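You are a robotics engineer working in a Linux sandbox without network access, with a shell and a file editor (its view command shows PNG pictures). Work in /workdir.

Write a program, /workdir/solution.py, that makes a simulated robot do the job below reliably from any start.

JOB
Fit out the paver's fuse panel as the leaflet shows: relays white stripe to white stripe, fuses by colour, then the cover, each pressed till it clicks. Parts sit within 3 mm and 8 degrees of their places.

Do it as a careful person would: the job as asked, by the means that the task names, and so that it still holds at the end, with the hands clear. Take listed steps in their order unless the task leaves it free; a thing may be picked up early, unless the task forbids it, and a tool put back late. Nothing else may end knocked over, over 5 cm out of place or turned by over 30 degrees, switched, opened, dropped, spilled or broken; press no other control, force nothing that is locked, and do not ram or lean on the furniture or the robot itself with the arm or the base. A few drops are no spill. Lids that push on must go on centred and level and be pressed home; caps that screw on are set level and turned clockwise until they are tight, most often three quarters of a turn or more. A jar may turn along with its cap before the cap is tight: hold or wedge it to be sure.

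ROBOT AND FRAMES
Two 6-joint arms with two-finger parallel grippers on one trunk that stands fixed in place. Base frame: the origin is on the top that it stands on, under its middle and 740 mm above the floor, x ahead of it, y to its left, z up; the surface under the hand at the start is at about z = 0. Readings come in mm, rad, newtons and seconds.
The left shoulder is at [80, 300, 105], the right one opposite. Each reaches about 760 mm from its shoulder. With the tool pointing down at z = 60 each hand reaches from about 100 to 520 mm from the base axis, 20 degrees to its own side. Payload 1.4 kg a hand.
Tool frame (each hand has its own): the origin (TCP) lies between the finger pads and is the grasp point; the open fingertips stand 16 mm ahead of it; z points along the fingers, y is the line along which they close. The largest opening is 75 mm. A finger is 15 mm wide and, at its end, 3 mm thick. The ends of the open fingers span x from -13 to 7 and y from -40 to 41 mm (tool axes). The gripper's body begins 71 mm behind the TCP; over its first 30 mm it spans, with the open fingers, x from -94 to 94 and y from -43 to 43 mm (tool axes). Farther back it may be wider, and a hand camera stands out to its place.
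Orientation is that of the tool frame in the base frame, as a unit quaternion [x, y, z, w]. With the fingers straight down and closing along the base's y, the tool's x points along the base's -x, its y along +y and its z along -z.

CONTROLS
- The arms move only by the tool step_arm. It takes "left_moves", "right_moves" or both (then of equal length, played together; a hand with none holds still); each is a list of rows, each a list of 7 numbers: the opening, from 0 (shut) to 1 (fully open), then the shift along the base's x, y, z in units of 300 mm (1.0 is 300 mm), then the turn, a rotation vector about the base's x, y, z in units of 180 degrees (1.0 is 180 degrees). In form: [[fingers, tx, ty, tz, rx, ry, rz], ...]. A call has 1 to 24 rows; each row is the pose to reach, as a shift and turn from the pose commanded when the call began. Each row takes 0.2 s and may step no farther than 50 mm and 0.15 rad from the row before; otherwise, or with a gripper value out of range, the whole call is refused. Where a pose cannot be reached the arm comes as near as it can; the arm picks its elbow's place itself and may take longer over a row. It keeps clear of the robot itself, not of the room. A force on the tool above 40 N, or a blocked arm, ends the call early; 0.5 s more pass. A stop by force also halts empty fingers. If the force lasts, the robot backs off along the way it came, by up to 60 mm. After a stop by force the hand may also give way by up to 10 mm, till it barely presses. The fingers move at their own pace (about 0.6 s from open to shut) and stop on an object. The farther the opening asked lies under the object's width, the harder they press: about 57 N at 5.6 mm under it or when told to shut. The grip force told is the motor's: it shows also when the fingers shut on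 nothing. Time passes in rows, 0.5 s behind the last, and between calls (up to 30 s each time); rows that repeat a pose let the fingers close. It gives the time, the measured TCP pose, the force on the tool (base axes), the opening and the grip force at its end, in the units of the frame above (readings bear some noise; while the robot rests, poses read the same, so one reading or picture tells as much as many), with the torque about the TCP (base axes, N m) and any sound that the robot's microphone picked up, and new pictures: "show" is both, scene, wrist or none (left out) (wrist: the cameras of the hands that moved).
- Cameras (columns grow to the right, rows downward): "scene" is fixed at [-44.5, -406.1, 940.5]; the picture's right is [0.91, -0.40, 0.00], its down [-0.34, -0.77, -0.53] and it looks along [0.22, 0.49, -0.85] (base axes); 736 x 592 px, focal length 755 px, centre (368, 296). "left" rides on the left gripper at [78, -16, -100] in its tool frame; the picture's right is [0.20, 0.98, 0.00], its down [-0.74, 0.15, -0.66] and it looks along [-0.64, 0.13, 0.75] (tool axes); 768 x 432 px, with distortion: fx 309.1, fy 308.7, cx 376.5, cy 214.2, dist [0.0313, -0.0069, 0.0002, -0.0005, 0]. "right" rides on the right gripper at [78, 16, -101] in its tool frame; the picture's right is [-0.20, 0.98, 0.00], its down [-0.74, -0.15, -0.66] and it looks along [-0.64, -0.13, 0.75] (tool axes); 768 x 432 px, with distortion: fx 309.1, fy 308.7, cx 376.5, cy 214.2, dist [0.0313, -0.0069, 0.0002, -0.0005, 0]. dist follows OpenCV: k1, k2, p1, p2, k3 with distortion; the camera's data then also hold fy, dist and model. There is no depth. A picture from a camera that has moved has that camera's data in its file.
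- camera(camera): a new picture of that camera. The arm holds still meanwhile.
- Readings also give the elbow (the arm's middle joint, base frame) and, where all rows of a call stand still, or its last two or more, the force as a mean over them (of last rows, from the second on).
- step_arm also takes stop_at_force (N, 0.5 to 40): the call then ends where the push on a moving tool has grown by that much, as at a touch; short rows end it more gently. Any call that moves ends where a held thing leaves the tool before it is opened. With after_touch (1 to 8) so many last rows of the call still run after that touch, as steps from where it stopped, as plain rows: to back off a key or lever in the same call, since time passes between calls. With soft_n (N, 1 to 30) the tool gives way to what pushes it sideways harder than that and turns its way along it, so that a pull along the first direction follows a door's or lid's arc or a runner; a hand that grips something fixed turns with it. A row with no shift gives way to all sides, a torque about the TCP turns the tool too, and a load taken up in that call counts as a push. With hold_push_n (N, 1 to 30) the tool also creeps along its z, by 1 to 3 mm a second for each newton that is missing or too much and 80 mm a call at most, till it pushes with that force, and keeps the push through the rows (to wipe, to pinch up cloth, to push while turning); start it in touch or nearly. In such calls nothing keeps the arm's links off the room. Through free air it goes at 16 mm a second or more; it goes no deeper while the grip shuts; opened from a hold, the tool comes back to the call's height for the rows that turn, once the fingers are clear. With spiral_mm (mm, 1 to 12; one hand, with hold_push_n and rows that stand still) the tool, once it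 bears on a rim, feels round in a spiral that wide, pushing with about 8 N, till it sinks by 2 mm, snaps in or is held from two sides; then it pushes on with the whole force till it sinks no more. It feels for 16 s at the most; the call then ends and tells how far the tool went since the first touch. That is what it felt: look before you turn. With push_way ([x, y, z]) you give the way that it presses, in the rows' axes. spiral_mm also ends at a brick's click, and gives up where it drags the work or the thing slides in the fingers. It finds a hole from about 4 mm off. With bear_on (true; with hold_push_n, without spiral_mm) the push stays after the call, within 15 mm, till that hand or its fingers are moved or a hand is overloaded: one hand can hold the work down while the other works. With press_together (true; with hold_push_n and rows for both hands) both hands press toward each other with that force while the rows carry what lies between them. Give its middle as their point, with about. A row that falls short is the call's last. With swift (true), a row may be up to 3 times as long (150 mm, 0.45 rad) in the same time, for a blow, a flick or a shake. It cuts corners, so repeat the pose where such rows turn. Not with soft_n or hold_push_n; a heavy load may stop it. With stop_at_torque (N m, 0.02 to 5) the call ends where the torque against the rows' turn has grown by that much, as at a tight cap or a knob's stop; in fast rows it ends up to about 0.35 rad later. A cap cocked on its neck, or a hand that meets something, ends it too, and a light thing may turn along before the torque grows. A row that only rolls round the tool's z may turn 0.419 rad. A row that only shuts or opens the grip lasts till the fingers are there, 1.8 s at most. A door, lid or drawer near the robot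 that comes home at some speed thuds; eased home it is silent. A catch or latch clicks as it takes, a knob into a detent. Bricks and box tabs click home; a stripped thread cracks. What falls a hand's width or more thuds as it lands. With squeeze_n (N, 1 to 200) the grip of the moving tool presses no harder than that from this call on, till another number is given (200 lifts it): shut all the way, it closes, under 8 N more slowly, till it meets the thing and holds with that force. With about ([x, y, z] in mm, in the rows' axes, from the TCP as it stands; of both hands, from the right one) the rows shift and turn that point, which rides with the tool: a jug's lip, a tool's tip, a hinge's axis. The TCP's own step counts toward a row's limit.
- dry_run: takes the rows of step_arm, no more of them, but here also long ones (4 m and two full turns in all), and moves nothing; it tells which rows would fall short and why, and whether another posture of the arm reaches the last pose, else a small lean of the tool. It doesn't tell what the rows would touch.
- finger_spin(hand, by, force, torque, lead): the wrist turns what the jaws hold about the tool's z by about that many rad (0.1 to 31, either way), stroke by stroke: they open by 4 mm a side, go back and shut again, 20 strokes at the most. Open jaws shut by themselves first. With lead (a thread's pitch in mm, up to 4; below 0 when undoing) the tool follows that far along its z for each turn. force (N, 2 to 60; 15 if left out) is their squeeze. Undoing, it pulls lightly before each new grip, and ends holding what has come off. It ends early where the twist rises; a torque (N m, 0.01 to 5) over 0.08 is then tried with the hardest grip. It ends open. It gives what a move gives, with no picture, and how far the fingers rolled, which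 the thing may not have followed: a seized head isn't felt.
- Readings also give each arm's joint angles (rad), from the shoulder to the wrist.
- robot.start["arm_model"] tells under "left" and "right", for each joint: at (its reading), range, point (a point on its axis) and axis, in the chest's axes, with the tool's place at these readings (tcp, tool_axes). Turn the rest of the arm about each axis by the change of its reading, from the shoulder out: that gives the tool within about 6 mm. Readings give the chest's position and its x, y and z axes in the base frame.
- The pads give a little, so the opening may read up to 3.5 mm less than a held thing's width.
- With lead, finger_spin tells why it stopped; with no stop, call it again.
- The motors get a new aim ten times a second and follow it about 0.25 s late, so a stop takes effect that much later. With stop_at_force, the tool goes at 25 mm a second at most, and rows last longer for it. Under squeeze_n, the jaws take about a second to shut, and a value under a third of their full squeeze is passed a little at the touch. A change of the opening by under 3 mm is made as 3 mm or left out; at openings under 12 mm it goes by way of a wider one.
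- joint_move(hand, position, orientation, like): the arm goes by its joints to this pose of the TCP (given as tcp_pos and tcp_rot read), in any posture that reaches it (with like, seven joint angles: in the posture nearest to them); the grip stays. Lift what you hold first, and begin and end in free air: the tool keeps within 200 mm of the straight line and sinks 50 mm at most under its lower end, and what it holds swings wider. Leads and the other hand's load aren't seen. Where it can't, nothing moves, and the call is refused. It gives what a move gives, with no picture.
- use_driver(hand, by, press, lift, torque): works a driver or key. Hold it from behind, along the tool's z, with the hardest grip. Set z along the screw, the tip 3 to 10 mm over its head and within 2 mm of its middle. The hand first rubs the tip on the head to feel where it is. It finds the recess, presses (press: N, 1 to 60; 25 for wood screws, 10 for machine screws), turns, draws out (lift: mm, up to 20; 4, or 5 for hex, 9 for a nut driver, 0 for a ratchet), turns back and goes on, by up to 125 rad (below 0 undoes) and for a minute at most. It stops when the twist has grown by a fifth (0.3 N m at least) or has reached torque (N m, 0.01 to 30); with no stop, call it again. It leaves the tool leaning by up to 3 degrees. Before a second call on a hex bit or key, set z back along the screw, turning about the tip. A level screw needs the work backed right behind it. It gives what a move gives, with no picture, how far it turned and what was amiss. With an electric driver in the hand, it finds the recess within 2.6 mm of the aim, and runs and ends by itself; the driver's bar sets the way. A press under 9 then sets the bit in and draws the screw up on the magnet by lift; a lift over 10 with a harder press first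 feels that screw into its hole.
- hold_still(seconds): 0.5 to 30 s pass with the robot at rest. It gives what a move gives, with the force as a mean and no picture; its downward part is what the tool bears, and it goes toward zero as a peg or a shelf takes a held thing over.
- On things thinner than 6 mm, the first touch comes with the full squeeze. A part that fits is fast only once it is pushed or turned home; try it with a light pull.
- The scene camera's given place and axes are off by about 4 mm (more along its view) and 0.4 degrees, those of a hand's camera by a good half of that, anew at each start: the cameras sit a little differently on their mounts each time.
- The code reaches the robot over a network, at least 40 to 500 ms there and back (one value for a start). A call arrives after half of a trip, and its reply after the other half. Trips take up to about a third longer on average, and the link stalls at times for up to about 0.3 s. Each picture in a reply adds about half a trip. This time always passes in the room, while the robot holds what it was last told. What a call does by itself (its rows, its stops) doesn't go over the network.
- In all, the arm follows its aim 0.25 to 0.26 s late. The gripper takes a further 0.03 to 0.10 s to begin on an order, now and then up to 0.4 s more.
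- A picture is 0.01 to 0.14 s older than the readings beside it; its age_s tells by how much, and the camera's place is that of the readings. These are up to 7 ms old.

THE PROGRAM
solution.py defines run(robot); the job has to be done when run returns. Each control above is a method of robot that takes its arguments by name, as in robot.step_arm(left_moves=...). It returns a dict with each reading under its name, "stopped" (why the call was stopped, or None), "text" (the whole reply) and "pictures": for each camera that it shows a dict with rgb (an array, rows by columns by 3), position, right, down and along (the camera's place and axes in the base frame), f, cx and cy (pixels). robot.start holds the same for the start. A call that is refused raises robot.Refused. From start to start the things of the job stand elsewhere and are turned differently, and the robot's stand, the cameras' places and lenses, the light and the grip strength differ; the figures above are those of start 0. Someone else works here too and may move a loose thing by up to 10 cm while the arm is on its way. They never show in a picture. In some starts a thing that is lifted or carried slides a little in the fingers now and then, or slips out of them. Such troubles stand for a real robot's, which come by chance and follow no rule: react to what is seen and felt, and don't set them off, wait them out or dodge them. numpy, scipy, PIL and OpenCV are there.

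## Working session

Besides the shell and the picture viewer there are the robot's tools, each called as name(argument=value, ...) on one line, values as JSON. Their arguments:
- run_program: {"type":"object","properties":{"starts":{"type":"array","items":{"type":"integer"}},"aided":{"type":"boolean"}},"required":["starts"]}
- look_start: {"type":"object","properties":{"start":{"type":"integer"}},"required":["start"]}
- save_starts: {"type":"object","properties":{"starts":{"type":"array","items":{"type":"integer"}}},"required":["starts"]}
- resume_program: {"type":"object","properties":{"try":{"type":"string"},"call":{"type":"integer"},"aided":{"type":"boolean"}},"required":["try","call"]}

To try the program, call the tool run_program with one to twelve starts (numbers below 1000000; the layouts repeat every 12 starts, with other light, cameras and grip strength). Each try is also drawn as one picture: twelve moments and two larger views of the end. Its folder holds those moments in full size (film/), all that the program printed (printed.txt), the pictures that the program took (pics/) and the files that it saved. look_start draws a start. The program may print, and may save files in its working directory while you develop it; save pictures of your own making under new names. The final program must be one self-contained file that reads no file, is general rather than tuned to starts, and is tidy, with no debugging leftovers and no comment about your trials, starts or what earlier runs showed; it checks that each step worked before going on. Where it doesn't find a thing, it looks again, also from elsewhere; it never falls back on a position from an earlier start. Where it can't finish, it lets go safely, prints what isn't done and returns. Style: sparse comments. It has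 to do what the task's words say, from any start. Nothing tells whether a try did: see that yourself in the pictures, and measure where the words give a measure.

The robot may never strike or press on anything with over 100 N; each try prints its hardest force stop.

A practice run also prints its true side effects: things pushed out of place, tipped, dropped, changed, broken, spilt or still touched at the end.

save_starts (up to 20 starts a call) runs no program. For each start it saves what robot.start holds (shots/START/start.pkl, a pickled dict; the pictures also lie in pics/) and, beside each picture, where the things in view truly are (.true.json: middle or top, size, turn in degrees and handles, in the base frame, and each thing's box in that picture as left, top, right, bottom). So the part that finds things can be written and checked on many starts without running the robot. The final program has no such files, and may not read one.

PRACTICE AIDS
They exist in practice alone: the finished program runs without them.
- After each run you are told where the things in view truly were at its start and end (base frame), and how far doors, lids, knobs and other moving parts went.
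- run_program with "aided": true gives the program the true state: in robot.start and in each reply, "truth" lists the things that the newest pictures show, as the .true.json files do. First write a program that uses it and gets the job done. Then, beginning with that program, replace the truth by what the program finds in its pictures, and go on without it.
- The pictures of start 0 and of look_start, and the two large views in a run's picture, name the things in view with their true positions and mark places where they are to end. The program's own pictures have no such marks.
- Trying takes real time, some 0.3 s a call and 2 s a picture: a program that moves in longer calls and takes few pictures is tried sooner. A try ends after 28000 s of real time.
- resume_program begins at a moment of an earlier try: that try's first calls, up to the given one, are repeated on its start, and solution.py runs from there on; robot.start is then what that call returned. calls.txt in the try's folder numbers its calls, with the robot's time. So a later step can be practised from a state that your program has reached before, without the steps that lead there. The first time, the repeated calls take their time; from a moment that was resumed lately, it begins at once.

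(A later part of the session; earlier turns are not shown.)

```bash
cd /workdir && ls && wc -l src/*.py && cat exp/o1.py && cat build.py && cat dev_tail.py
```

```text
build.py
dev_tail.py
exp
pics
runs
shots
solution.py
src
src_ctx3
src_ctx4
start0
v
  169 src/a_geom.py
  176 src/b_panel.py
  286 src/c_arm.py
  112 src/d_room.py
  194 src/e_fit.py
  119 src/f_parts.py
  192 src/g_bench.py
  136 src/h_find.py
  242 src/i_plan.py
  280 src/j_work.py
 1906 total
ORDER = lambda relays, fuses: fuses[1:4]
TIME_LIMIT = 620.
import sys,glob
# usage: build.py final | dev [extra.py ...] [run:start:call]
mode=sys.argv[1]; extra=[a for a in sys.argv[2:] if a.endswith('.py')]; res=[a for a in sys.argv[2:] if ':' in a]
s=''.join(open(f).read() for f in sorted(glob.glob('/workdir/src/*.py')))+''.join('\n'+open(f).read() for f in extra)
if mode=='final':
    s=''.join(l for l in s.splitlines(True) if not l.strip().startswith(('say(','note(')))
else:
    s+=open('/workdir/dev_tail.py').read()
    if res:
        n,st,c=res[0].split(':'); s=s.replace('RESUME = None',"RESUME = ('/workdir/runs/%03d_start%s/log.pkl', %s)"%(int(n),st,c))
open('/workdir/solution.py','w').write(s)
print(len(s.splitlines()),'lines')


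# ================================================================ development recorder
import pickle, traceback, os, sys, time


class Recorder:
    def __init__(s, robot, replay=None):
        s.r, s.log, s.Refused = robot, [], robot.Refused
        s.replay = replay or []
        s.start = s.rec('start', {}, s.unpack(s.replay[0]) if s.replay else robot.start)

    @staticmethod
    def unpack(d):
        r = {k: v for k, v in d.items() if k not in ('pics', 'call', 'notes', 'refused')}
        r['pictures'] = {c: dict(p, rgb=cv2.imdecode(p['rgb'], 1)[:, :, ::-1].copy()) for c, p in d['pics'].items()}
        return r

    def rec(s, name, kw, r):
        d = {k: v for k, v in r.items() if k != 'pictures'}
        d['pics'] = {c: {k: (v if k != 'rgb' else cv2.imencode('.png', v[:, :, ::-1])[1]) for k, v in p.items()}
                     for c, p in (r.get('pictures') or {}).items()}
        d['call'] = (name, kw); d['notes'] = {}; d['wall'] = time.time(); d['cpu'] = time.process_time()
        s.log.append(d)
        return r

    def __getattr__(s, name):
        def call(**kw):
            if len(s.log) < len(s.replay):
                d = s.replay[len(s.log)]
                if d['call'][0] != name: print('REPLAY DIVERGES', len(s.log), name, d['call'][0])
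                if 'refused' in d:
                    s.log.append(d); raise s.Refused(d['refused'])
                return s.rec(name, kw, s.unpack(d))
            try:
                r = getattr(s.r, name)(**kw)
            except s.Refused as e:
                s.rec(name, kw, {'refused': str(e)}); print('REFUSED', len(s.log) - 1, name, e)
                raise
            if r.get('stopped'): print('  [%d] STOPPED' % len(s.log), r['stopped'])
            return s.rec(name, kw, r)
        return call


def note(**kw):
    REC.log[-1]['notes'].update(kw)


def say(*a):
    if len(REC.log) >= len(REC.replay): print('[%d]' % (len(REC.log) - 1), *['%.2f' % x if isinstance(x, float) else x for x in a])


def watch(f):
    global FITTER
    FITTER = f


def audit(part, pose):
    truth = REC.log[-1].get('truth')
    if not truth: return ''
    guess = inv(FITTER.stand)
    known = [shift(330, y, 0) for y in (150, 50, 0, -50)] + [frame(rz(-45 * s), (410, 155 * s, 0)) for s in (1, -1)]
    W = min(known, key=lambda T: norm(T[:3, 3] - guess[:3, 3]))
    c = apply(W @ pose, (0, 0, part.shape.bottom / 2))
    ts = [t for t in truth if t['name'].endswith(part.name)]
    if not ts: return 'unseen'
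    t = min(ts, key=lambda t: norm(t['centre'] - c))
    return 'err %s tilt %.0f/%s' % (((c - t['centre']) @ W[:3, :3]).round(1), angle(pose[:3, 2], UP), t.get('tilt'))


np.set_printoptions(precision=2, suppress=True, linewidth=170)
_run = run
RESUME = None
TAIL = 1


def run(robot):
    global REC
    real_out = sys.stdout
    sys.stdout = open('say.txt', 'w')
    replay = None
    if RESUME:
        replay = pickle.load(open(RESUME[0], 'rb'))[:RESUME[1] + 1]
    REC = Recorder(robot, replay)
    try:
        _run(REC)
    except BaseException:
        traceback.print_exc(file=sys.stdout)
    finally:
        pickle.dump(REC.log, open('log.pkl', 'wb'))
        sys.stdout.close(); sys.stdout = real_out
        print(''.join(open('say.txt').readlines()[-TAIL:])[-200 * TAIL:])
        print('calls', len(REC.log), 'pics', sum(len(d['pics']) for d in REC.log), 'cpu %.0f' % time.process_time())
```

```bash
cd /workdir && cat src/a_geom.py src/b_panel.py src/c_arm.py
```

```text
"""Fit out the paver's fuse panel: relays, fuses, cover."""
import collections
import contextlib
import copy
import functools
import itertools
import math

import cv2
import numpy as np
from scipy.spatial.transform import Rotation

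norm = np.linalg.norm
UP = np.array([0., 0., 1.])


class Trouble(Exception):
    """A step did not work out; it may be tried again."""


class Barred(Trouble):
    """The robot would not let an arm come that near to itself."""


# ---------------------------------------------------------------- geometry

def rotation(vector):
    return cv2.Rodrigues(np.array(vector, float))[0]


def rotvec(R):
    return Rotation.from_matrix(R).as_rotvec()


def cos_sin(deg):
    return math.cos(math.radians(deg)), math.sin(math.radians(deg))


def rx(deg):
    c, s = cos_sin(deg)
    return np.array([[1, 0, 0], [0, c, -s], [0, s, c]])


def ry(deg):
    c, s = cos_sin(deg)
    return np.array([[c, 0, s], [0, 1, 0], [-s, 0, c]])


def rz(deg):
    c, s = cos_sin(deg)
    return np.array([[c, -s, 0], [s, c, 0], [0, 0, 1]])


def wrap(deg):
    return (deg + 180) % 360 - 180


def frame(R=None, p=(0, 0, 0)):
    T = np.eye(4)
    if R is not None:
        T[:3, :3] = R
    T[:3, 3] = p
    return T


def shift(x=0., y=0., z=0.):
    return frame(None, (x, y, z))


def raised(T, height):
    return shift(0, 0, height) @ T


def inv(T):
    return frame(T[:3, :3].T, -T[:3, :3].T @ T[:3, 3])


def apply(T, points):
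    return np.asarray(points, float) @ T[:3, :3].T + T[:3, 3]


def nudged(T, step):
    """T moved by step[:3] and turned about its own origin by step[3:], in base axes."""
    return frame(rotation(step[3:]) @ T[:3, :3], T[:3, 3] + step[:3])


def gap(A, B):
    """The step that takes B to A."""
    return np.r_[A[:3, 3] - B[:3, 3], rotvec(A[:3, :3] @ B[:3, :3].T)]


def unit(v):
    return v / np.maximum(norm(v, axis=-1, keepdims=True), 1e-9)


def heading(v):
    return math.degrees(math.atan2(v[1], v[0]))


def angle(a, b):
    return float(np.degrees(np.arccos(np.clip(unit(a) @ unit(b), -1, 1))))


def tool(p, yaw=0., pitch=0., roll=0.):
    """Fingers down, camera looking along yaw; pitch swings the fingers that way."""
    return frame(rz(yaw) @ ry(-pitch) @ rx(roll) @ np.diag([-1., 1., -1.]), p)


def corners(lo, hi):
    return np.array(list(itertools.product(*zip(lo, hi))), float)


# ---------------------------------------------------------------- pictures

class View:
    """A picture with its lens and the best estimate of its camera's pose."""

    def __init__(self, picture):
        self.rgb = np.ascontiguousarray(picture['rgb'], np.uint8)
        self.size = np.array(self.rgb.shape[1::-1])
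        self.f = np.array([picture['f'], picture.get('fy', picture['f'])], float)
        self.c = np.array([picture['cx'], picture['cy']], float)
        self.dist = np.array(picture.get('dist', np.zeros(5)), float)
        axes = np.array([picture['right'], picture['down'], picture['along']], float).T
        self.read = frame(Rotation.from_matrix(axes).as_matrix(), picture['position'])
        self.pose = self.read
        self.blind = np.zeros(self.rgb.shape[:2], np.uint8)

    def project(self, points, pose=None):
        X = apply(inv(self.pose if pose is None else pose), points)
        z = np.maximum(X[..., 2], 5.)
        x, y = X[..., 0] / z, X[..., 1] / z
        k1, k2, p1, p2, k3 = self.dist
        r = np.minimum(x * x + y * y, 3.)
        g = 1 + r * (k1 + r * (k2 + r * k3))
        u = x * g + 2 * p1 * x * y + p2 * (r + 2 * x * x)
        v = y * g + 2 * p2 * x * y + p1 * (r + 2 * y * y)
        return np.stack([u, v], -1) * self.f + self.c

    def rays(self, pixels):
        K = np.array([[self.f[0], 0, self.c[0]], [0, self.f[1], self.c[1]], [0, 0, 1]])
        xy = cv2.undistortPoints(np.array(pixels, float).reshape(-1, 1, 2), K, self.dist)[:, 0]
        return unit(np.c_[xy, np.ones(len(xy))] @ self.pose[:3, :3].T)

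    def on_level(self, pixels, z):
        rays, eye = self.rays(pixels), self.pose[:3, 3]
        return eye + rays * ((z - eye[2]) / np.minimum(rays[:, 2], -1e-3))[:, None]

    def sample(self, pixels, image=None, border=0):
        image, shape = self.rgb if image is None else image, np.shape(pixels)[:-1]
        count = math.prod(shape)
        rows = np.zeros((count // 256 + 1, 256, 2), np.float32)
        rows.reshape(-1, 2)[:count] = np.reshape(pixels, (-1, 2))
        out = cv2.remap(image, rows, None, cv2.INTER_LINEAR, borderValue=(border,) * 4)
        return out.reshape(-1, *image.shape[2:])[:count].reshape(shape + image.shape[2:]).astype(np.float32)

    def sees(self, pixels):
        return self.sample(pixels, self.blind, 255) == 0

    def hide(self, points, grow):
        """Marks the outline of a convex body as blind."""
        hull = cv2.convexHull(self.project(points).round().astype(np.int32))
        cv2.fillConvexPoly(self.blind, hull, 255)
        cv2.polylines(self.blind, [hull], True, 255, 2 * grow)


def grid(xs, ys, z):
    X, Y = np.meshgrid(xs, ys, indexing='ij')
    return np.stack([X, Y, np.full(X.shape, float(z))], -1)


# ---------------------------------------------------------------- the panel
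# Panel frame: on the table under the block's middle, x towards the colour tags, y towards the relays.

BLOCK_TOP = 36.
SLOT_Y = -15. - 19. * np.arange(6)
SOCKET_Y = 99. - 40. * np.arange(3)
SLOT_COLOURS = ('orange', 'yellow', 'green', 'blue', 'green', 'red')
SOCKET_COLOURS = ('grey', 'brown', 'grey')
HUES = dict(red=357., orange=22., yellow=51., green=135., blue=222.)

# Printed marks: middle, half sizes and inked area. Tags, numbers, stripes, names, plate lettering.
MARKS = np.array(
    [(20.5, y, BLOCK_TOP, 3., 5., 51.) for y in SLOT_Y]
    + [(-20.5, y + d, BLOCK_TOP, 3.5, 5.5, a)
       for y, d, a in zip(SLOT_Y, (-.2, -.1, -.15, .1, -.15, 0.), (49, 50, 53, 55, 55, 56))]
    + [(-20.3, y, BLOCK_TOP, 2., 10.5, 80.) for y in SOCKET_Y]
    + [(21.15, 98.85, BLOCK_TOP, 3.2, 9., 80.), (21.1, 58.95, BLOCK_TOP, 2.6, 12., 94.),
       (21.1, 18.7, BLOCK_TOP, 3.2, 12., 108.)]
    + [(-41.75, 17.95, BLOCK_TOP - 26., 4.5, 21., 255.), (-41.95, -25.3, BLOCK_TOP - 26., 4.5, 13., 131.)])


def hue_sat(rgb):
    hsv = cv2.cvtColor(np.asarray(rgb, np.float32).reshape(-1, 1, 3) / 255, cv2.COLOR_RGB2HSV)
    hsv = hsv.reshape(np.shape(rgb))
    return hsv[..., 0], hsv[..., 1]


def hue_gap(a, b):
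    return np.abs(wrap(a - b))


def bright_spots(view, where, xs, ys):
    """Small bright patches at the block's height: places in the frame `where`, and colours."""
    pixels = view.project(apply(where, grid(xs, ys, BLOCK_TOP)))
    image = view.sample(pixels)
    value = cv2.GaussianBlur(image.max(2), (0, 0), 1.)
    value[~view.sees(pixels)] = 255
    ground = cv2.morphologyEx(value, cv2.MORPH_OPEN, np.ones((13, 13)))
    peak = cv2.dilate(value, np.ones((7, 7)))
    mask = (value - ground > np.maximum(.22 * ground, 16)) & (value > (ground + peak) / 2 - 6)
    count, labels, stats, middles = cv2.connectedComponentsWithStats(
        cv2.morphologyEx(mask.astype(np.uint8), cv2.MORPH_CLOSE, np.ones((3, 3))))
    places, colours = [], []
    for k in range(1, count):
        x, y, w, h, area = stats[k]
        if 20 < area < 260 and max(w, h) < 34:
            places.append((xs[0] + middles[k, 1], ys[0] + middles[k, 0]))
            colours.append(image[y:y + h, x:x + w][labels[y:y + h, x:x + w] == k].mean(0))
    return np.array(places).reshape(-1, 2), np.array(colours).reshape(-1, 3)


def match_marks(places, colours, guess, gate):
    """Pairs of mark and spot under a map of the marks onto the spots."""
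    hue, sat = hue_sat(colours)
    far = norm(guess[:, None] - places[None], axis=2)
    for k, name in enumerate(SLOT_COLOURS):
        far[k, (hue_gap(hue, HUES[name]) > 24) | (sat < .3)] = 1e3
    far[6:, sat > .45] = 1e3
    return [(k, j) for k, j in enumerate(far.argmin(1)) if far[k, j] < gate]


def grow_match(places, colours, pairs):
    model = np.c_[MARKS[:18, :2], np.ones(18)]
    for gate in (5., 4.5, 4.):
        k, j = np.array(pairs).T
        a, b = model[k, 0] + 1j * model[k, 1], places[j] @ [1, 1j]
        scale = np.vdot(a - a.mean(), b - b.mean()) / max(np.vdot(a - a.mean(), a - a.mean()).real, 1e-9)
        z = (model[:, 0] + 1j * model[:, 1] - a.mean()) * (scale if len(k) > 1 else 1) + b.mean()
        guess = np.c_[z.real, z.imag]
        if len(k) > 5 and np.ptp(model[k, 0]) > 30 and np.ptp(model[k, 1]) > 50:
            guess = model @ np.linalg.lstsq(model[k], places[j], rcond=None)[0]
        pairs = match_marks(places, colours, guess, gate)
        if len(pairs) < 2:
            break
    return pairs


def solve_camera(view, points, pixels, noise, prior, spread):
    """The camera's pose that best explains known points, and what they tell of it."""
    pose = view.pose
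    hold = np.diag(1 / np.square(spread))
    for _ in range(8):
        now = view.project(points, pose)
        J = np.stack([(view.project(points, nudged(pose, 1e-4 * e)) - now) / 1e-4 for e in np.eye(6)], -1)
        miss = norm(pixels - now, axis=1)
        scale = np.maximum(2 * noise, 2 * np.median(miss))
        weight = 1 / noise ** 2 / (1 + (miss / scale) ** 2) ** 2
        info = np.einsum('n,nai,naj->ij', weight, J, J)
        pull = np.einsum('n,nai,na->i', weight, J, pixels - now)
        pose = nudged(pose, np.linalg.solve(info + hold, pull + hold @ gap(prior, pose)))
    return pose, info, norm(pixels - view.project(points, pose), axis=1)


def find_panel(view, stand):
    """Searches a whole picture for the panel; its pose as this picture has it, or None."""
    places, colours = bright_spots(view, stand, np.arange(130., 680.), np.arange(-480., 480.))
    if len(places) < 8:
        return None
    hue, sat = hue_sat(colours)
    tags = [np.flatnonzero((hue_gap(hue, HUES[c]) < 24) & (sat > .3)) for c in SLOT_COLOURS]
    best = []
    for a, b in itertools.combinations(range(6), 2):
        for i, j in itertools.product(tags[a], tags[b]):
            if .8 < norm(places[i] - places[j]) / (19. * (b - a)) < 1.25:
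                best = max(best, grow_match(places, colours, [(a, i), (b, j)]), key=len)
    if len(best) < 9 or sum(k < 6 for k, _ in best) < 3:
        return None
    k, j = np.array(best).T
    a, b = MARKS[k, :2] @ [1, 1j], places[j] @ [1, 1j]
    turn = np.exp(1j * np.angle(np.vdot(a - a.mean(), b - b.mean())))
    origin = b.mean() - turn * a.mean()
    return stand @ frame(rz(np.angle(turn, deg=True)), (origin.real, origin.imag, 0))


def measure_mark(view, k, margin):
    x, y, z, hx, hy, inked = MARKS[k]
    step = .33
    xs, ys = np.arange(-hx - margin, hx + margin + .01, step), np.arange(-hy - margin, hy + margin + .01, step)
    for _ in range(4):
        patch = grid(x + xs - xs.mean(), y + ys - ys.mean(), z)
        pixels = view.project(patch)
        image = view.sample(pixels)
        if k < 6:
            value = image @ np.float32([.2, .5, .3]) + .5 * np.ptp(image, axis=2)
        else:
            value = image.mean(2) if k < 18 else image[..., 0]
        rim = np.r_[value[0], value[-1], value[:, 0], value[:, -1]]
        ground, top = np.median(rim), np.percentile(value, 92)
        if top - ground < 16 or not view.sees(pixels[::3, ::3]).all():
            return None
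        weight = np.clip((value - ground) / (top - ground) - .3, 0, .5)
        x, y = np.tensordot(weight, patch[..., :2], 2) / weight.sum()
    area = (weight > .2).sum() * step ** 2
    if np.percentile(np.abs(rim - ground), 97) > .42 * (top - ground) or not .72 < area / inked < 1.4:
        return None
    return view.project((x, y, z))


def match_panel(view, reach):
    """Marks and their pixels, for a view that may be off by up to `reach`."""
    places, colours = bright_spots(view, np.eye(4), np.arange(-35. - reach, 35. + reach),
                                   np.arange(-130. - reach, 125. + reach))
    best, score = [], 0.
    for k, j in itertools.product(range(18), range(len(places))):
        off = places[j] - MARKS[k, :2]
        if norm(off) < reach:
            pairs = match_marks(places, colours, MARKS[:18, :2] + off, 3.5)
            if len(pairs) >= max(3, len(best) - 3):
                pairs = grow_match(places, colours, pairs)
                if len(pairs) - norm(off) / reach > score:
                    best, score = pairs, len(pairs) - norm(off) / reach
    k, j = np.array(best, int).reshape(-1, 2).T
    return k, view.project(np.c_[places[j], np.full(len(j), BLOCK_TOP)])


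def sight_panel(view, usable, reach):
    """The camera's pose as the panel's marks give it, with its information matrix, or None."""
    prior, spread = view.pose, np.repeat([4 * reach, reach / 60], 3)
    try:
        if reach > 2.5:
            k, pixels = match_panel(view, reach + 3)
            if len(k) < 5:
                return None
            view.pose = solve_camera(view, MARKS[k, :3], pixels, np.full(len(k), .8), prior, spread)[0]
        for margin in (2.2, 1.8):
            found = {k: measure_mark(view, k, margin) for k in np.flatnonzero(usable)}
            k = np.array([k for k in found if found[k] is not None], int)
            if len(k) < 6:
                return None
            view.pose, info, miss = solve_camera(view, MARKS[k, :3], np.array([found[i] for i in k]),
                                                 np.where(k < 18, .15, .25), prior, spread)
        return (view.pose, info) if (miss < .6).sum() >= max(6, .7 * len(k)) else None
    finally:
        view.pose = prior


# ---------------------------------------------------------------- the arms
# Joint angles are in degrees. Poses are true poses in the panel's frame unless they are called read.

JOINTS = [0, 1, 3, 4, 5, 6]
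WRIST = np.array([-44., 0., -166.3])
FOREARM = np.array([-60., 0., 245.])
BACKLASH = np.array([.2, .08, .02, .06, .11, .08])
PLAY = np.array([[.55, .95, .9, 1.1, 1., .9], [.55, 1.1, 1.2, 1.25, 1.05, .9]])
STIFFNESS = np.array([80., 80., 80., 10., 10., 10.]) * np.radians(1)

# What sets the true arm apart from its readings: joint zeros, sag, base and camera mount.
ZERO, SAG, BASE, MOUNT = slice(0, 6), slice(6, 12), slice(12, 18), slice(18, 24)
FAULTS = np.r_[np.zeros(6), 0, .04, .03, .4, .65, 0, np.zeros(12)]
FAULT_SPREAD = np.r_[.5, .7, .9, 3, 2.5, 3.5, .001, .03, .06, .08, .1, .001,
                     30, 30, 8, .012, .016, .08, 2.5, 2.5, 2.5, .004, .004, .004]


def chain(q, side):
    """The tool's read pose, and the places and axes of the joints."""
    R1 = rz(-side * q[0])
    R2, R3, R4 = R1 @ ry(q[1]), R1 @ ry(q[1] + q[2]), R1 @ ry(q[1] + q[2] + q[3])
    R6 = R4 @ rx(side * (90 - q[4])) @ rz(-side * q[5])
    foot = np.array([60., 300. * side, 105.])
    shoulder = foot + 20 * R1[:, 0]
    elbow = shoulder + 264 * R2[:, 2]
    knuckle = elbow + R3 @ FOREARM
    wrist = knuckle + 74 * R4[:, 2]
    axes = [-side * UP, R1[:, 1], R1[:, 1], R1[:, 1], -side * R4[:, 0], -side * R6[:, 2]]
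    return frame(R6, wrist - R6 @ WRIST), np.array([foot, shoulder, elbow, knuckle, wrist, wrist]), np.array(axes)


def joints_for(T, side):
    """The inverse of chain, with the elbow up, or None."""
    wrist = apply(T, WRIST) - (60., 300. * side, 105.)
    swing = heading(wrist)
    R = rz(-swing) @ T[:3, :3]
    lean = heading((R[2, 2], R[0, 2]))
    roll = math.degrees(math.asin(min(1., max(-1., R[1, 2]))))
    spin = heading((rx(roll) @ ry(-lean) @ R)[:, 0])
    c, s = cos_sin(lean)
    out, up = math.hypot(wrist[0], wrist[1]) - 20 - 74 * s, wrist[2] - 74 * c
    length = math.hypot(FOREARM[0], FOREARM[2])
    bend = (out ** 2 + up ** 2 - 264 ** 2 - length ** 2) / (2 * 264 * length)
    if abs(bend) > .97:
        return None
    q1 = heading((up, out)) - heading((264 + length * bend, length * math.sqrt(1 - bend ** 2)))
    q2 = math.degrees(math.acos(bend)) - heading(FOREARM[[2, 0]])
    return np.array([-side * swing, q1, q2, wrap(lean - q1 - q2), 90 + side * roll, -side * spin])


def jacobian(places, axes, point):
    return np.vstack([np.cross(axes, point - places).T, axes.T])


def gravity_torque(q, side):
    T, places, axes = chain(q, side)
    links = np.array([places[1:3].mean(0), places[2:4].mean(0), places[4], apply(T, (-44, 0, -100))])
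    weight = 9.81e-3 * np.array([1.47, .98, .87, .9]) * (np.arange(6)[:, None] <= [1, 2, 3, 5])
    lever = weight @ links - weight.sum(1)[:, None] * places
    return axes[:, 1] * lever[:, 0] - axes[:, 0] * lever[:, 1]


def hand_pieces(width):
    """The two fingers and their rail as convex bodies in the tool's frame."""
    outline = [(5, 0, 16), (-8, 0, 16), (5, 3, 16), (-8, 3, 16), (5, 2, -53), (-72, 2, -53), (5, 23, -53),
               (-72, 23, -53), (5, 2, -66), (-80, 2, -66), (5, 23, -66), (-80, 23, -66)]
    finger = np.array(outline, float) + (0, width / 2, 0)
    return finger, finger * (1, -1, 1), corners((-90, -62, -90), (-2, 62, -63))


class Arm:
    """One arm: its calibration, and moves that allow for the play in its soft joints."""

    def __init__(self, robot, name):
        self.robot, self.name, self.side = robot, name, 1 if name == 'left' else -1
        self.limits = np.degrees(np.array(robot.start['arm_model'][name]['range'])[JOINTS])
        self.stand = np.eye(4)
        self.faults, self.doubt = FAULTS.copy(), np.diag(FAULT_SPREAD ** 2)
        self.sightings = []
        self.opening = 1.
        self.aim = None
        self.clicks, self.part = 0, None
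        self.take(robot.start)
        self.mount = inv(self.read) @ View(robot.start['pictures'][name]).read
        self.start = self.aim = self.q
        self.home = joints_for(frame(rz(65 * self.side), (60, 300 * self.side, 0)) @ tool((290, 0, 220), 0, 17), self.side)
        self.play = PLAY.copy()
        self.lost = True

    def take(self, reply):
        self.reply = dict(reply, pictures=dict(reply.get('pictures') or {}))
        self.clicks += any(word in str(reply.get('heard')) for word in ('snap', 'click'))
        self.read = frame(Rotation.from_quat(reply[self.name + '_tcp_rot']).as_matrix(), reply[self.name + '_tcp_pos'])
        self.q = np.degrees(np.array(reply[self.name + '_joint angles'])[JOINTS])
        solved = joints_for(self.read, self.side)
        if solved is not None and np.abs(solved - self.q).max() < .5:
            self.q = (self.q + solved) / 2
        if self.aim is not None:
            self.q -= BACKLASH * np.tanh((self.aim - self.q) / .23)
        self.width = reply[self.name + '_width']
        return reply

    def base(self):
        foot = self.stand @ shift(60., 300. * self.side)
        return nudged(foot, self.faults[BASE]) @ shift(-60., -300. * self.side)

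    def slack(self, q):
        return self.faults[ZERO] + self.faults[SAG] * gravity_torque(q, self.side)

    def pose(self, q=None):
        q = self.q if q is None else q
        return self.base() @ chain(q + self.slack(q), self.side)[0]

    def eye(self):
        return nudged(self.mount, self.faults[MOUNT])

    def solve(self, T, margin=3.):
        """The joint readings that put the tool at T, or None."""
        true = joints_for(inv(self.base()) @ T, self.side)
        if true is None:
            return None
        q = true - self.slack(true - self.slack(true))
        return q if (q > self.limits[:, 0] + margin).all() and (q < self.limits[:, 1] - margin).all() else None

    def predict(self, q):
        """The camera's pose, and how it changes with each fault."""
        base, (T, places, axes) = self.base(), chain(q + self.slack(q), self.side)
        camera = base @ T @ self.eye()
        J = jacobian(apply(base, places), axes @ base[:3, :3].T, camera[:3, 3]) * np.radians(1)
        whole = np.eye(6)
        whole[:3, 3:] = np.cross(np.eye(3), camera[:3, 3] - apply(base, (60., 300. * self.side, 0))).T
        mount = np.kron(np.eye(2), (base @ T)[:3, :3])
        return camera, np.hstack([J, J * gravity_torque(q, self.side), whole, mount])

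    def calibrate(self):
        hold = np.diag(FAULT_SPREAD ** -2.)
        for _ in range(3):
            H, g = hold.copy(), hold @ (FAULTS - self.faults)
            for view in self.sightings:
                camera, F = self.predict(view.q)
                miss = gap(view.sighted, camera)
                weight = view.weight / (1 + miss @ view.weight @ miss / 40 * (len(self.sightings) > 4))
                H += F.T @ weight @ F
                g += F.T @ weight @ miss
            self.faults += np.linalg.solve(H, g)
        self.doubt = np.linalg.inv(H)

    def leeway(self, q):
        """How far the hand keeps from where the robot guards its own body."""
        T, places, _ = chain(q, self.side)
        balls = hand_balls(75, self.side)
        balls = balls[balls[:, 2] < 0]
        points, upper = apply(T, balls[:, :3]), places[2] - places[1]
        share = np.clip((points - places[1]) @ upper / (upper @ upper), 0, 1)
        far = np.minimum(norm(points - places[1] - share[:, None] * upper, axis=1) - 34, BODY.distances(points).min(0))
        return (far - balls[:, 3]).min()

    def call(self, name, **arguments):
        try:
            return getattr(self.robot, name)(**arguments)
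        except self.robot.Refused as refusal:
            raise Trouble(f'{name} was refused: {refusal}') from None

    def reset(self):
        """Makes the commanded pose known again; only in free air."""
        T = chain(self.q, self.side)[0]
        self.aim = self.q
        self.take(self.call(
            'joint_move', hand=self.name, position=T[:3, 3].tolist(),
            orientation=Rotation.from_matrix(T[:3, :3]).as_quat().tolist(), like=np.insert(np.radians(self.q), 2, 0.).tolist()))
        self.lost = False

    def moves(self, aims):
        start = chain(self.aim, self.side)[0]
        steps = [gap(chain(aim, self.side)[0], start) for aim in aims]
        return [[self.opening, *map(float, step[:3] / 300), *map(float, step[3:] / np.pi)] for step in steps]

    def may_go(self, aims):
        return 'fall short' not in self.call('dry_run', **{self.name + '_moves': self.moves(aims)})['text']

    def send(self, aims, hold=1, show=None, wary=False, **options):
        """Commands a run of joint angles."""
        rows, last = [], self.aim
        for aim in aims:
            aim = np.clip(aim, self.limits[:, 0] + .3, self.limits[:, 1] - .3)
            for count in itertools.count(1):
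                part = np.linspace(last, aim, count + 1)
                poses = [chain(a, self.side)[0] for a in part]
                steps = np.array([gap(b, a) for a, b in zip(poses, poses[1:])])
                if norm(steps[:, :3], axis=1).max() < 48 and norm(steps[:, 3:], axis=1).max() < .145:
                    break
            rows += list(part[1:])
            last = aim
        rows += [last] * hold
        while rows:
            moves = self.moves(rows[:24])
            count = next((k for k, move in enumerate(moves) if norm(move[4:]) > .9), len(moves))
            near = wary or len(aims) and any(a[2] > 135 or self.leeway(a) < 40 for a in rows[:count])
            if near and not self.may_go(rows[:count]):
                raise Barred(f'the {self.name} arm would come too near the robot')
            if show and count == len(rows):
                options['show'] = show
            reply = self.call('step_arm', **{self.name + '_moves': moves[:count]}, **options)
            self.aim, rows = rows[count - 1], rows[count:]
            self.take(reply)
            if reply['stopped'] or 'out of reach' in reply['text']:
                self.aim, self.lost = self.q, True
                raise Trouble(f"the {self.name} arm stopped: {reply['stopped'] or 'out of reach'}")

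    def lead(self, path, insist=False):
        """Aims that drag each joint along a path through its play; one that is to stay is eased, so as not to creep."""
        aims, last, offset = [], self.q, self.aim - self.q
        for q in path:
            moves = np.abs(q - last) > .06
            up, down = self.play[0], -self.play[1]
            if insist:
                up, down = np.maximum(up, offset), np.minimum(down, offset)
            eased = np.clip(offset, -.6 * self.play[1], .6 * self.play[0]) if insist else offset
            offset = np.where(moves, np.where(q > last, up, down), eased)
            last = np.where(moves, q, last)
            aims.append(last + offset)
        return aims

    def jacobian(self, point):
        base, (_, places, axes) = self.base(), chain(self.q + self.slack(self.q), self.side)
        return jacobian(apply(base, places), axes @ base[:3, :3].T, point) * np.radians(1)

    def settle(self, T, tip=(0, 0, 16), within=.7, tries=6, lever=50.):
        """Works a point of the tool onto its place, mostly with the finer joints of the wrist."""
        weight = np.array([1, 1, .5, 50, 50, lever])
        for attempt in range(tries + 1):
            now = self.pose()
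            miss = gap(T @ shift(*tip), now @ shift(*tip)) * weight
            if max(norm(miss[:3]) / within, norm(miss[3:]) / 1.2) < 1 + attempt / 8 or attempt == tries:
                return
            J = self.jacobian(apply(now, tip)) * weight[:, None]
            free = (np.abs(np.linalg.lstsq(J, miss, rcond=None)[0]) > .25) | (np.arange(6) > 2)
            step, before = np.zeros(6), self.q
            step[free] = np.linalg.lstsq(J[:, free], miss, rcond=None)[0]
            try:
                self.send(self.lead([self.q + step], True))
            except Barred:
                return
            offset, moved = self.aim - self.q, np.abs(self.q - before) > .2
            for way, seen in zip(self.play, (offset, -offset)):
                way += .3 * (moved & (np.abs(seen - way) < .4 * way)) * (seen - way)

    def follow(self, poses, **options):
        path = [self.solve(T, -15.) for T in poses]
        if any(q is None for q in path):
            raise Trouble('out of reach')
        self.send(self.lead(path), **options)

    def slide(self, T, pace=15., **options):
        """Moves the tool along a straight line."""
        start = self.pose()
        step = gap(T, start)
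        count = math.ceil(max(norm(step[:3]) / pace, np.degrees(norm(step[3:])) / 5, 1))
        self.follow([nudged(start, step * k / count) for k in range(1, count + 1)], **options)

    def grip(self, width, hold=4, squeeze=200, **options):
        self.opening = float(np.clip(width / 75., 0, 1))
        self.send([], hold, squeeze_n=squeeze, **options)

    def push(self, T, tip, force, **options):
        """Bears down with a point of the tool, on the vertical through its place at T."""
        T = raised(T, apply(self.pose(), tip)[2] - apply(T, tip)[2])
        give = -force * 1e-3 * self.jacobian(apply(T, tip))[2] / np.radians(1) / STIFFNESS
        q = self.solve(T, -9.)
        aim = (self.q if q is None else q) + give + np.tanh(give / .3) * self.play.mean(0)
        self.send(np.linspace(self.aim, aim, 3)[1:], **options)

    def blinkered(self, picture, width, grow):
        view = View(picture)
        view.arm, view.q, view.pose = self, self.q, self.eye()
        for piece in hand_pieces(width):
            view.hide(piece, grow)
        view.pose = self.pose() @ self.eye()
        return view

    def view(self):
        """The picture of the last reply, or a new one."""
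        picture = self.reply['pictures'].pop(self.name, None)
        return self.blinkered(picture or self.robot.camera(camera=self.name)['pictures'][self.name], self.width, 2)
```

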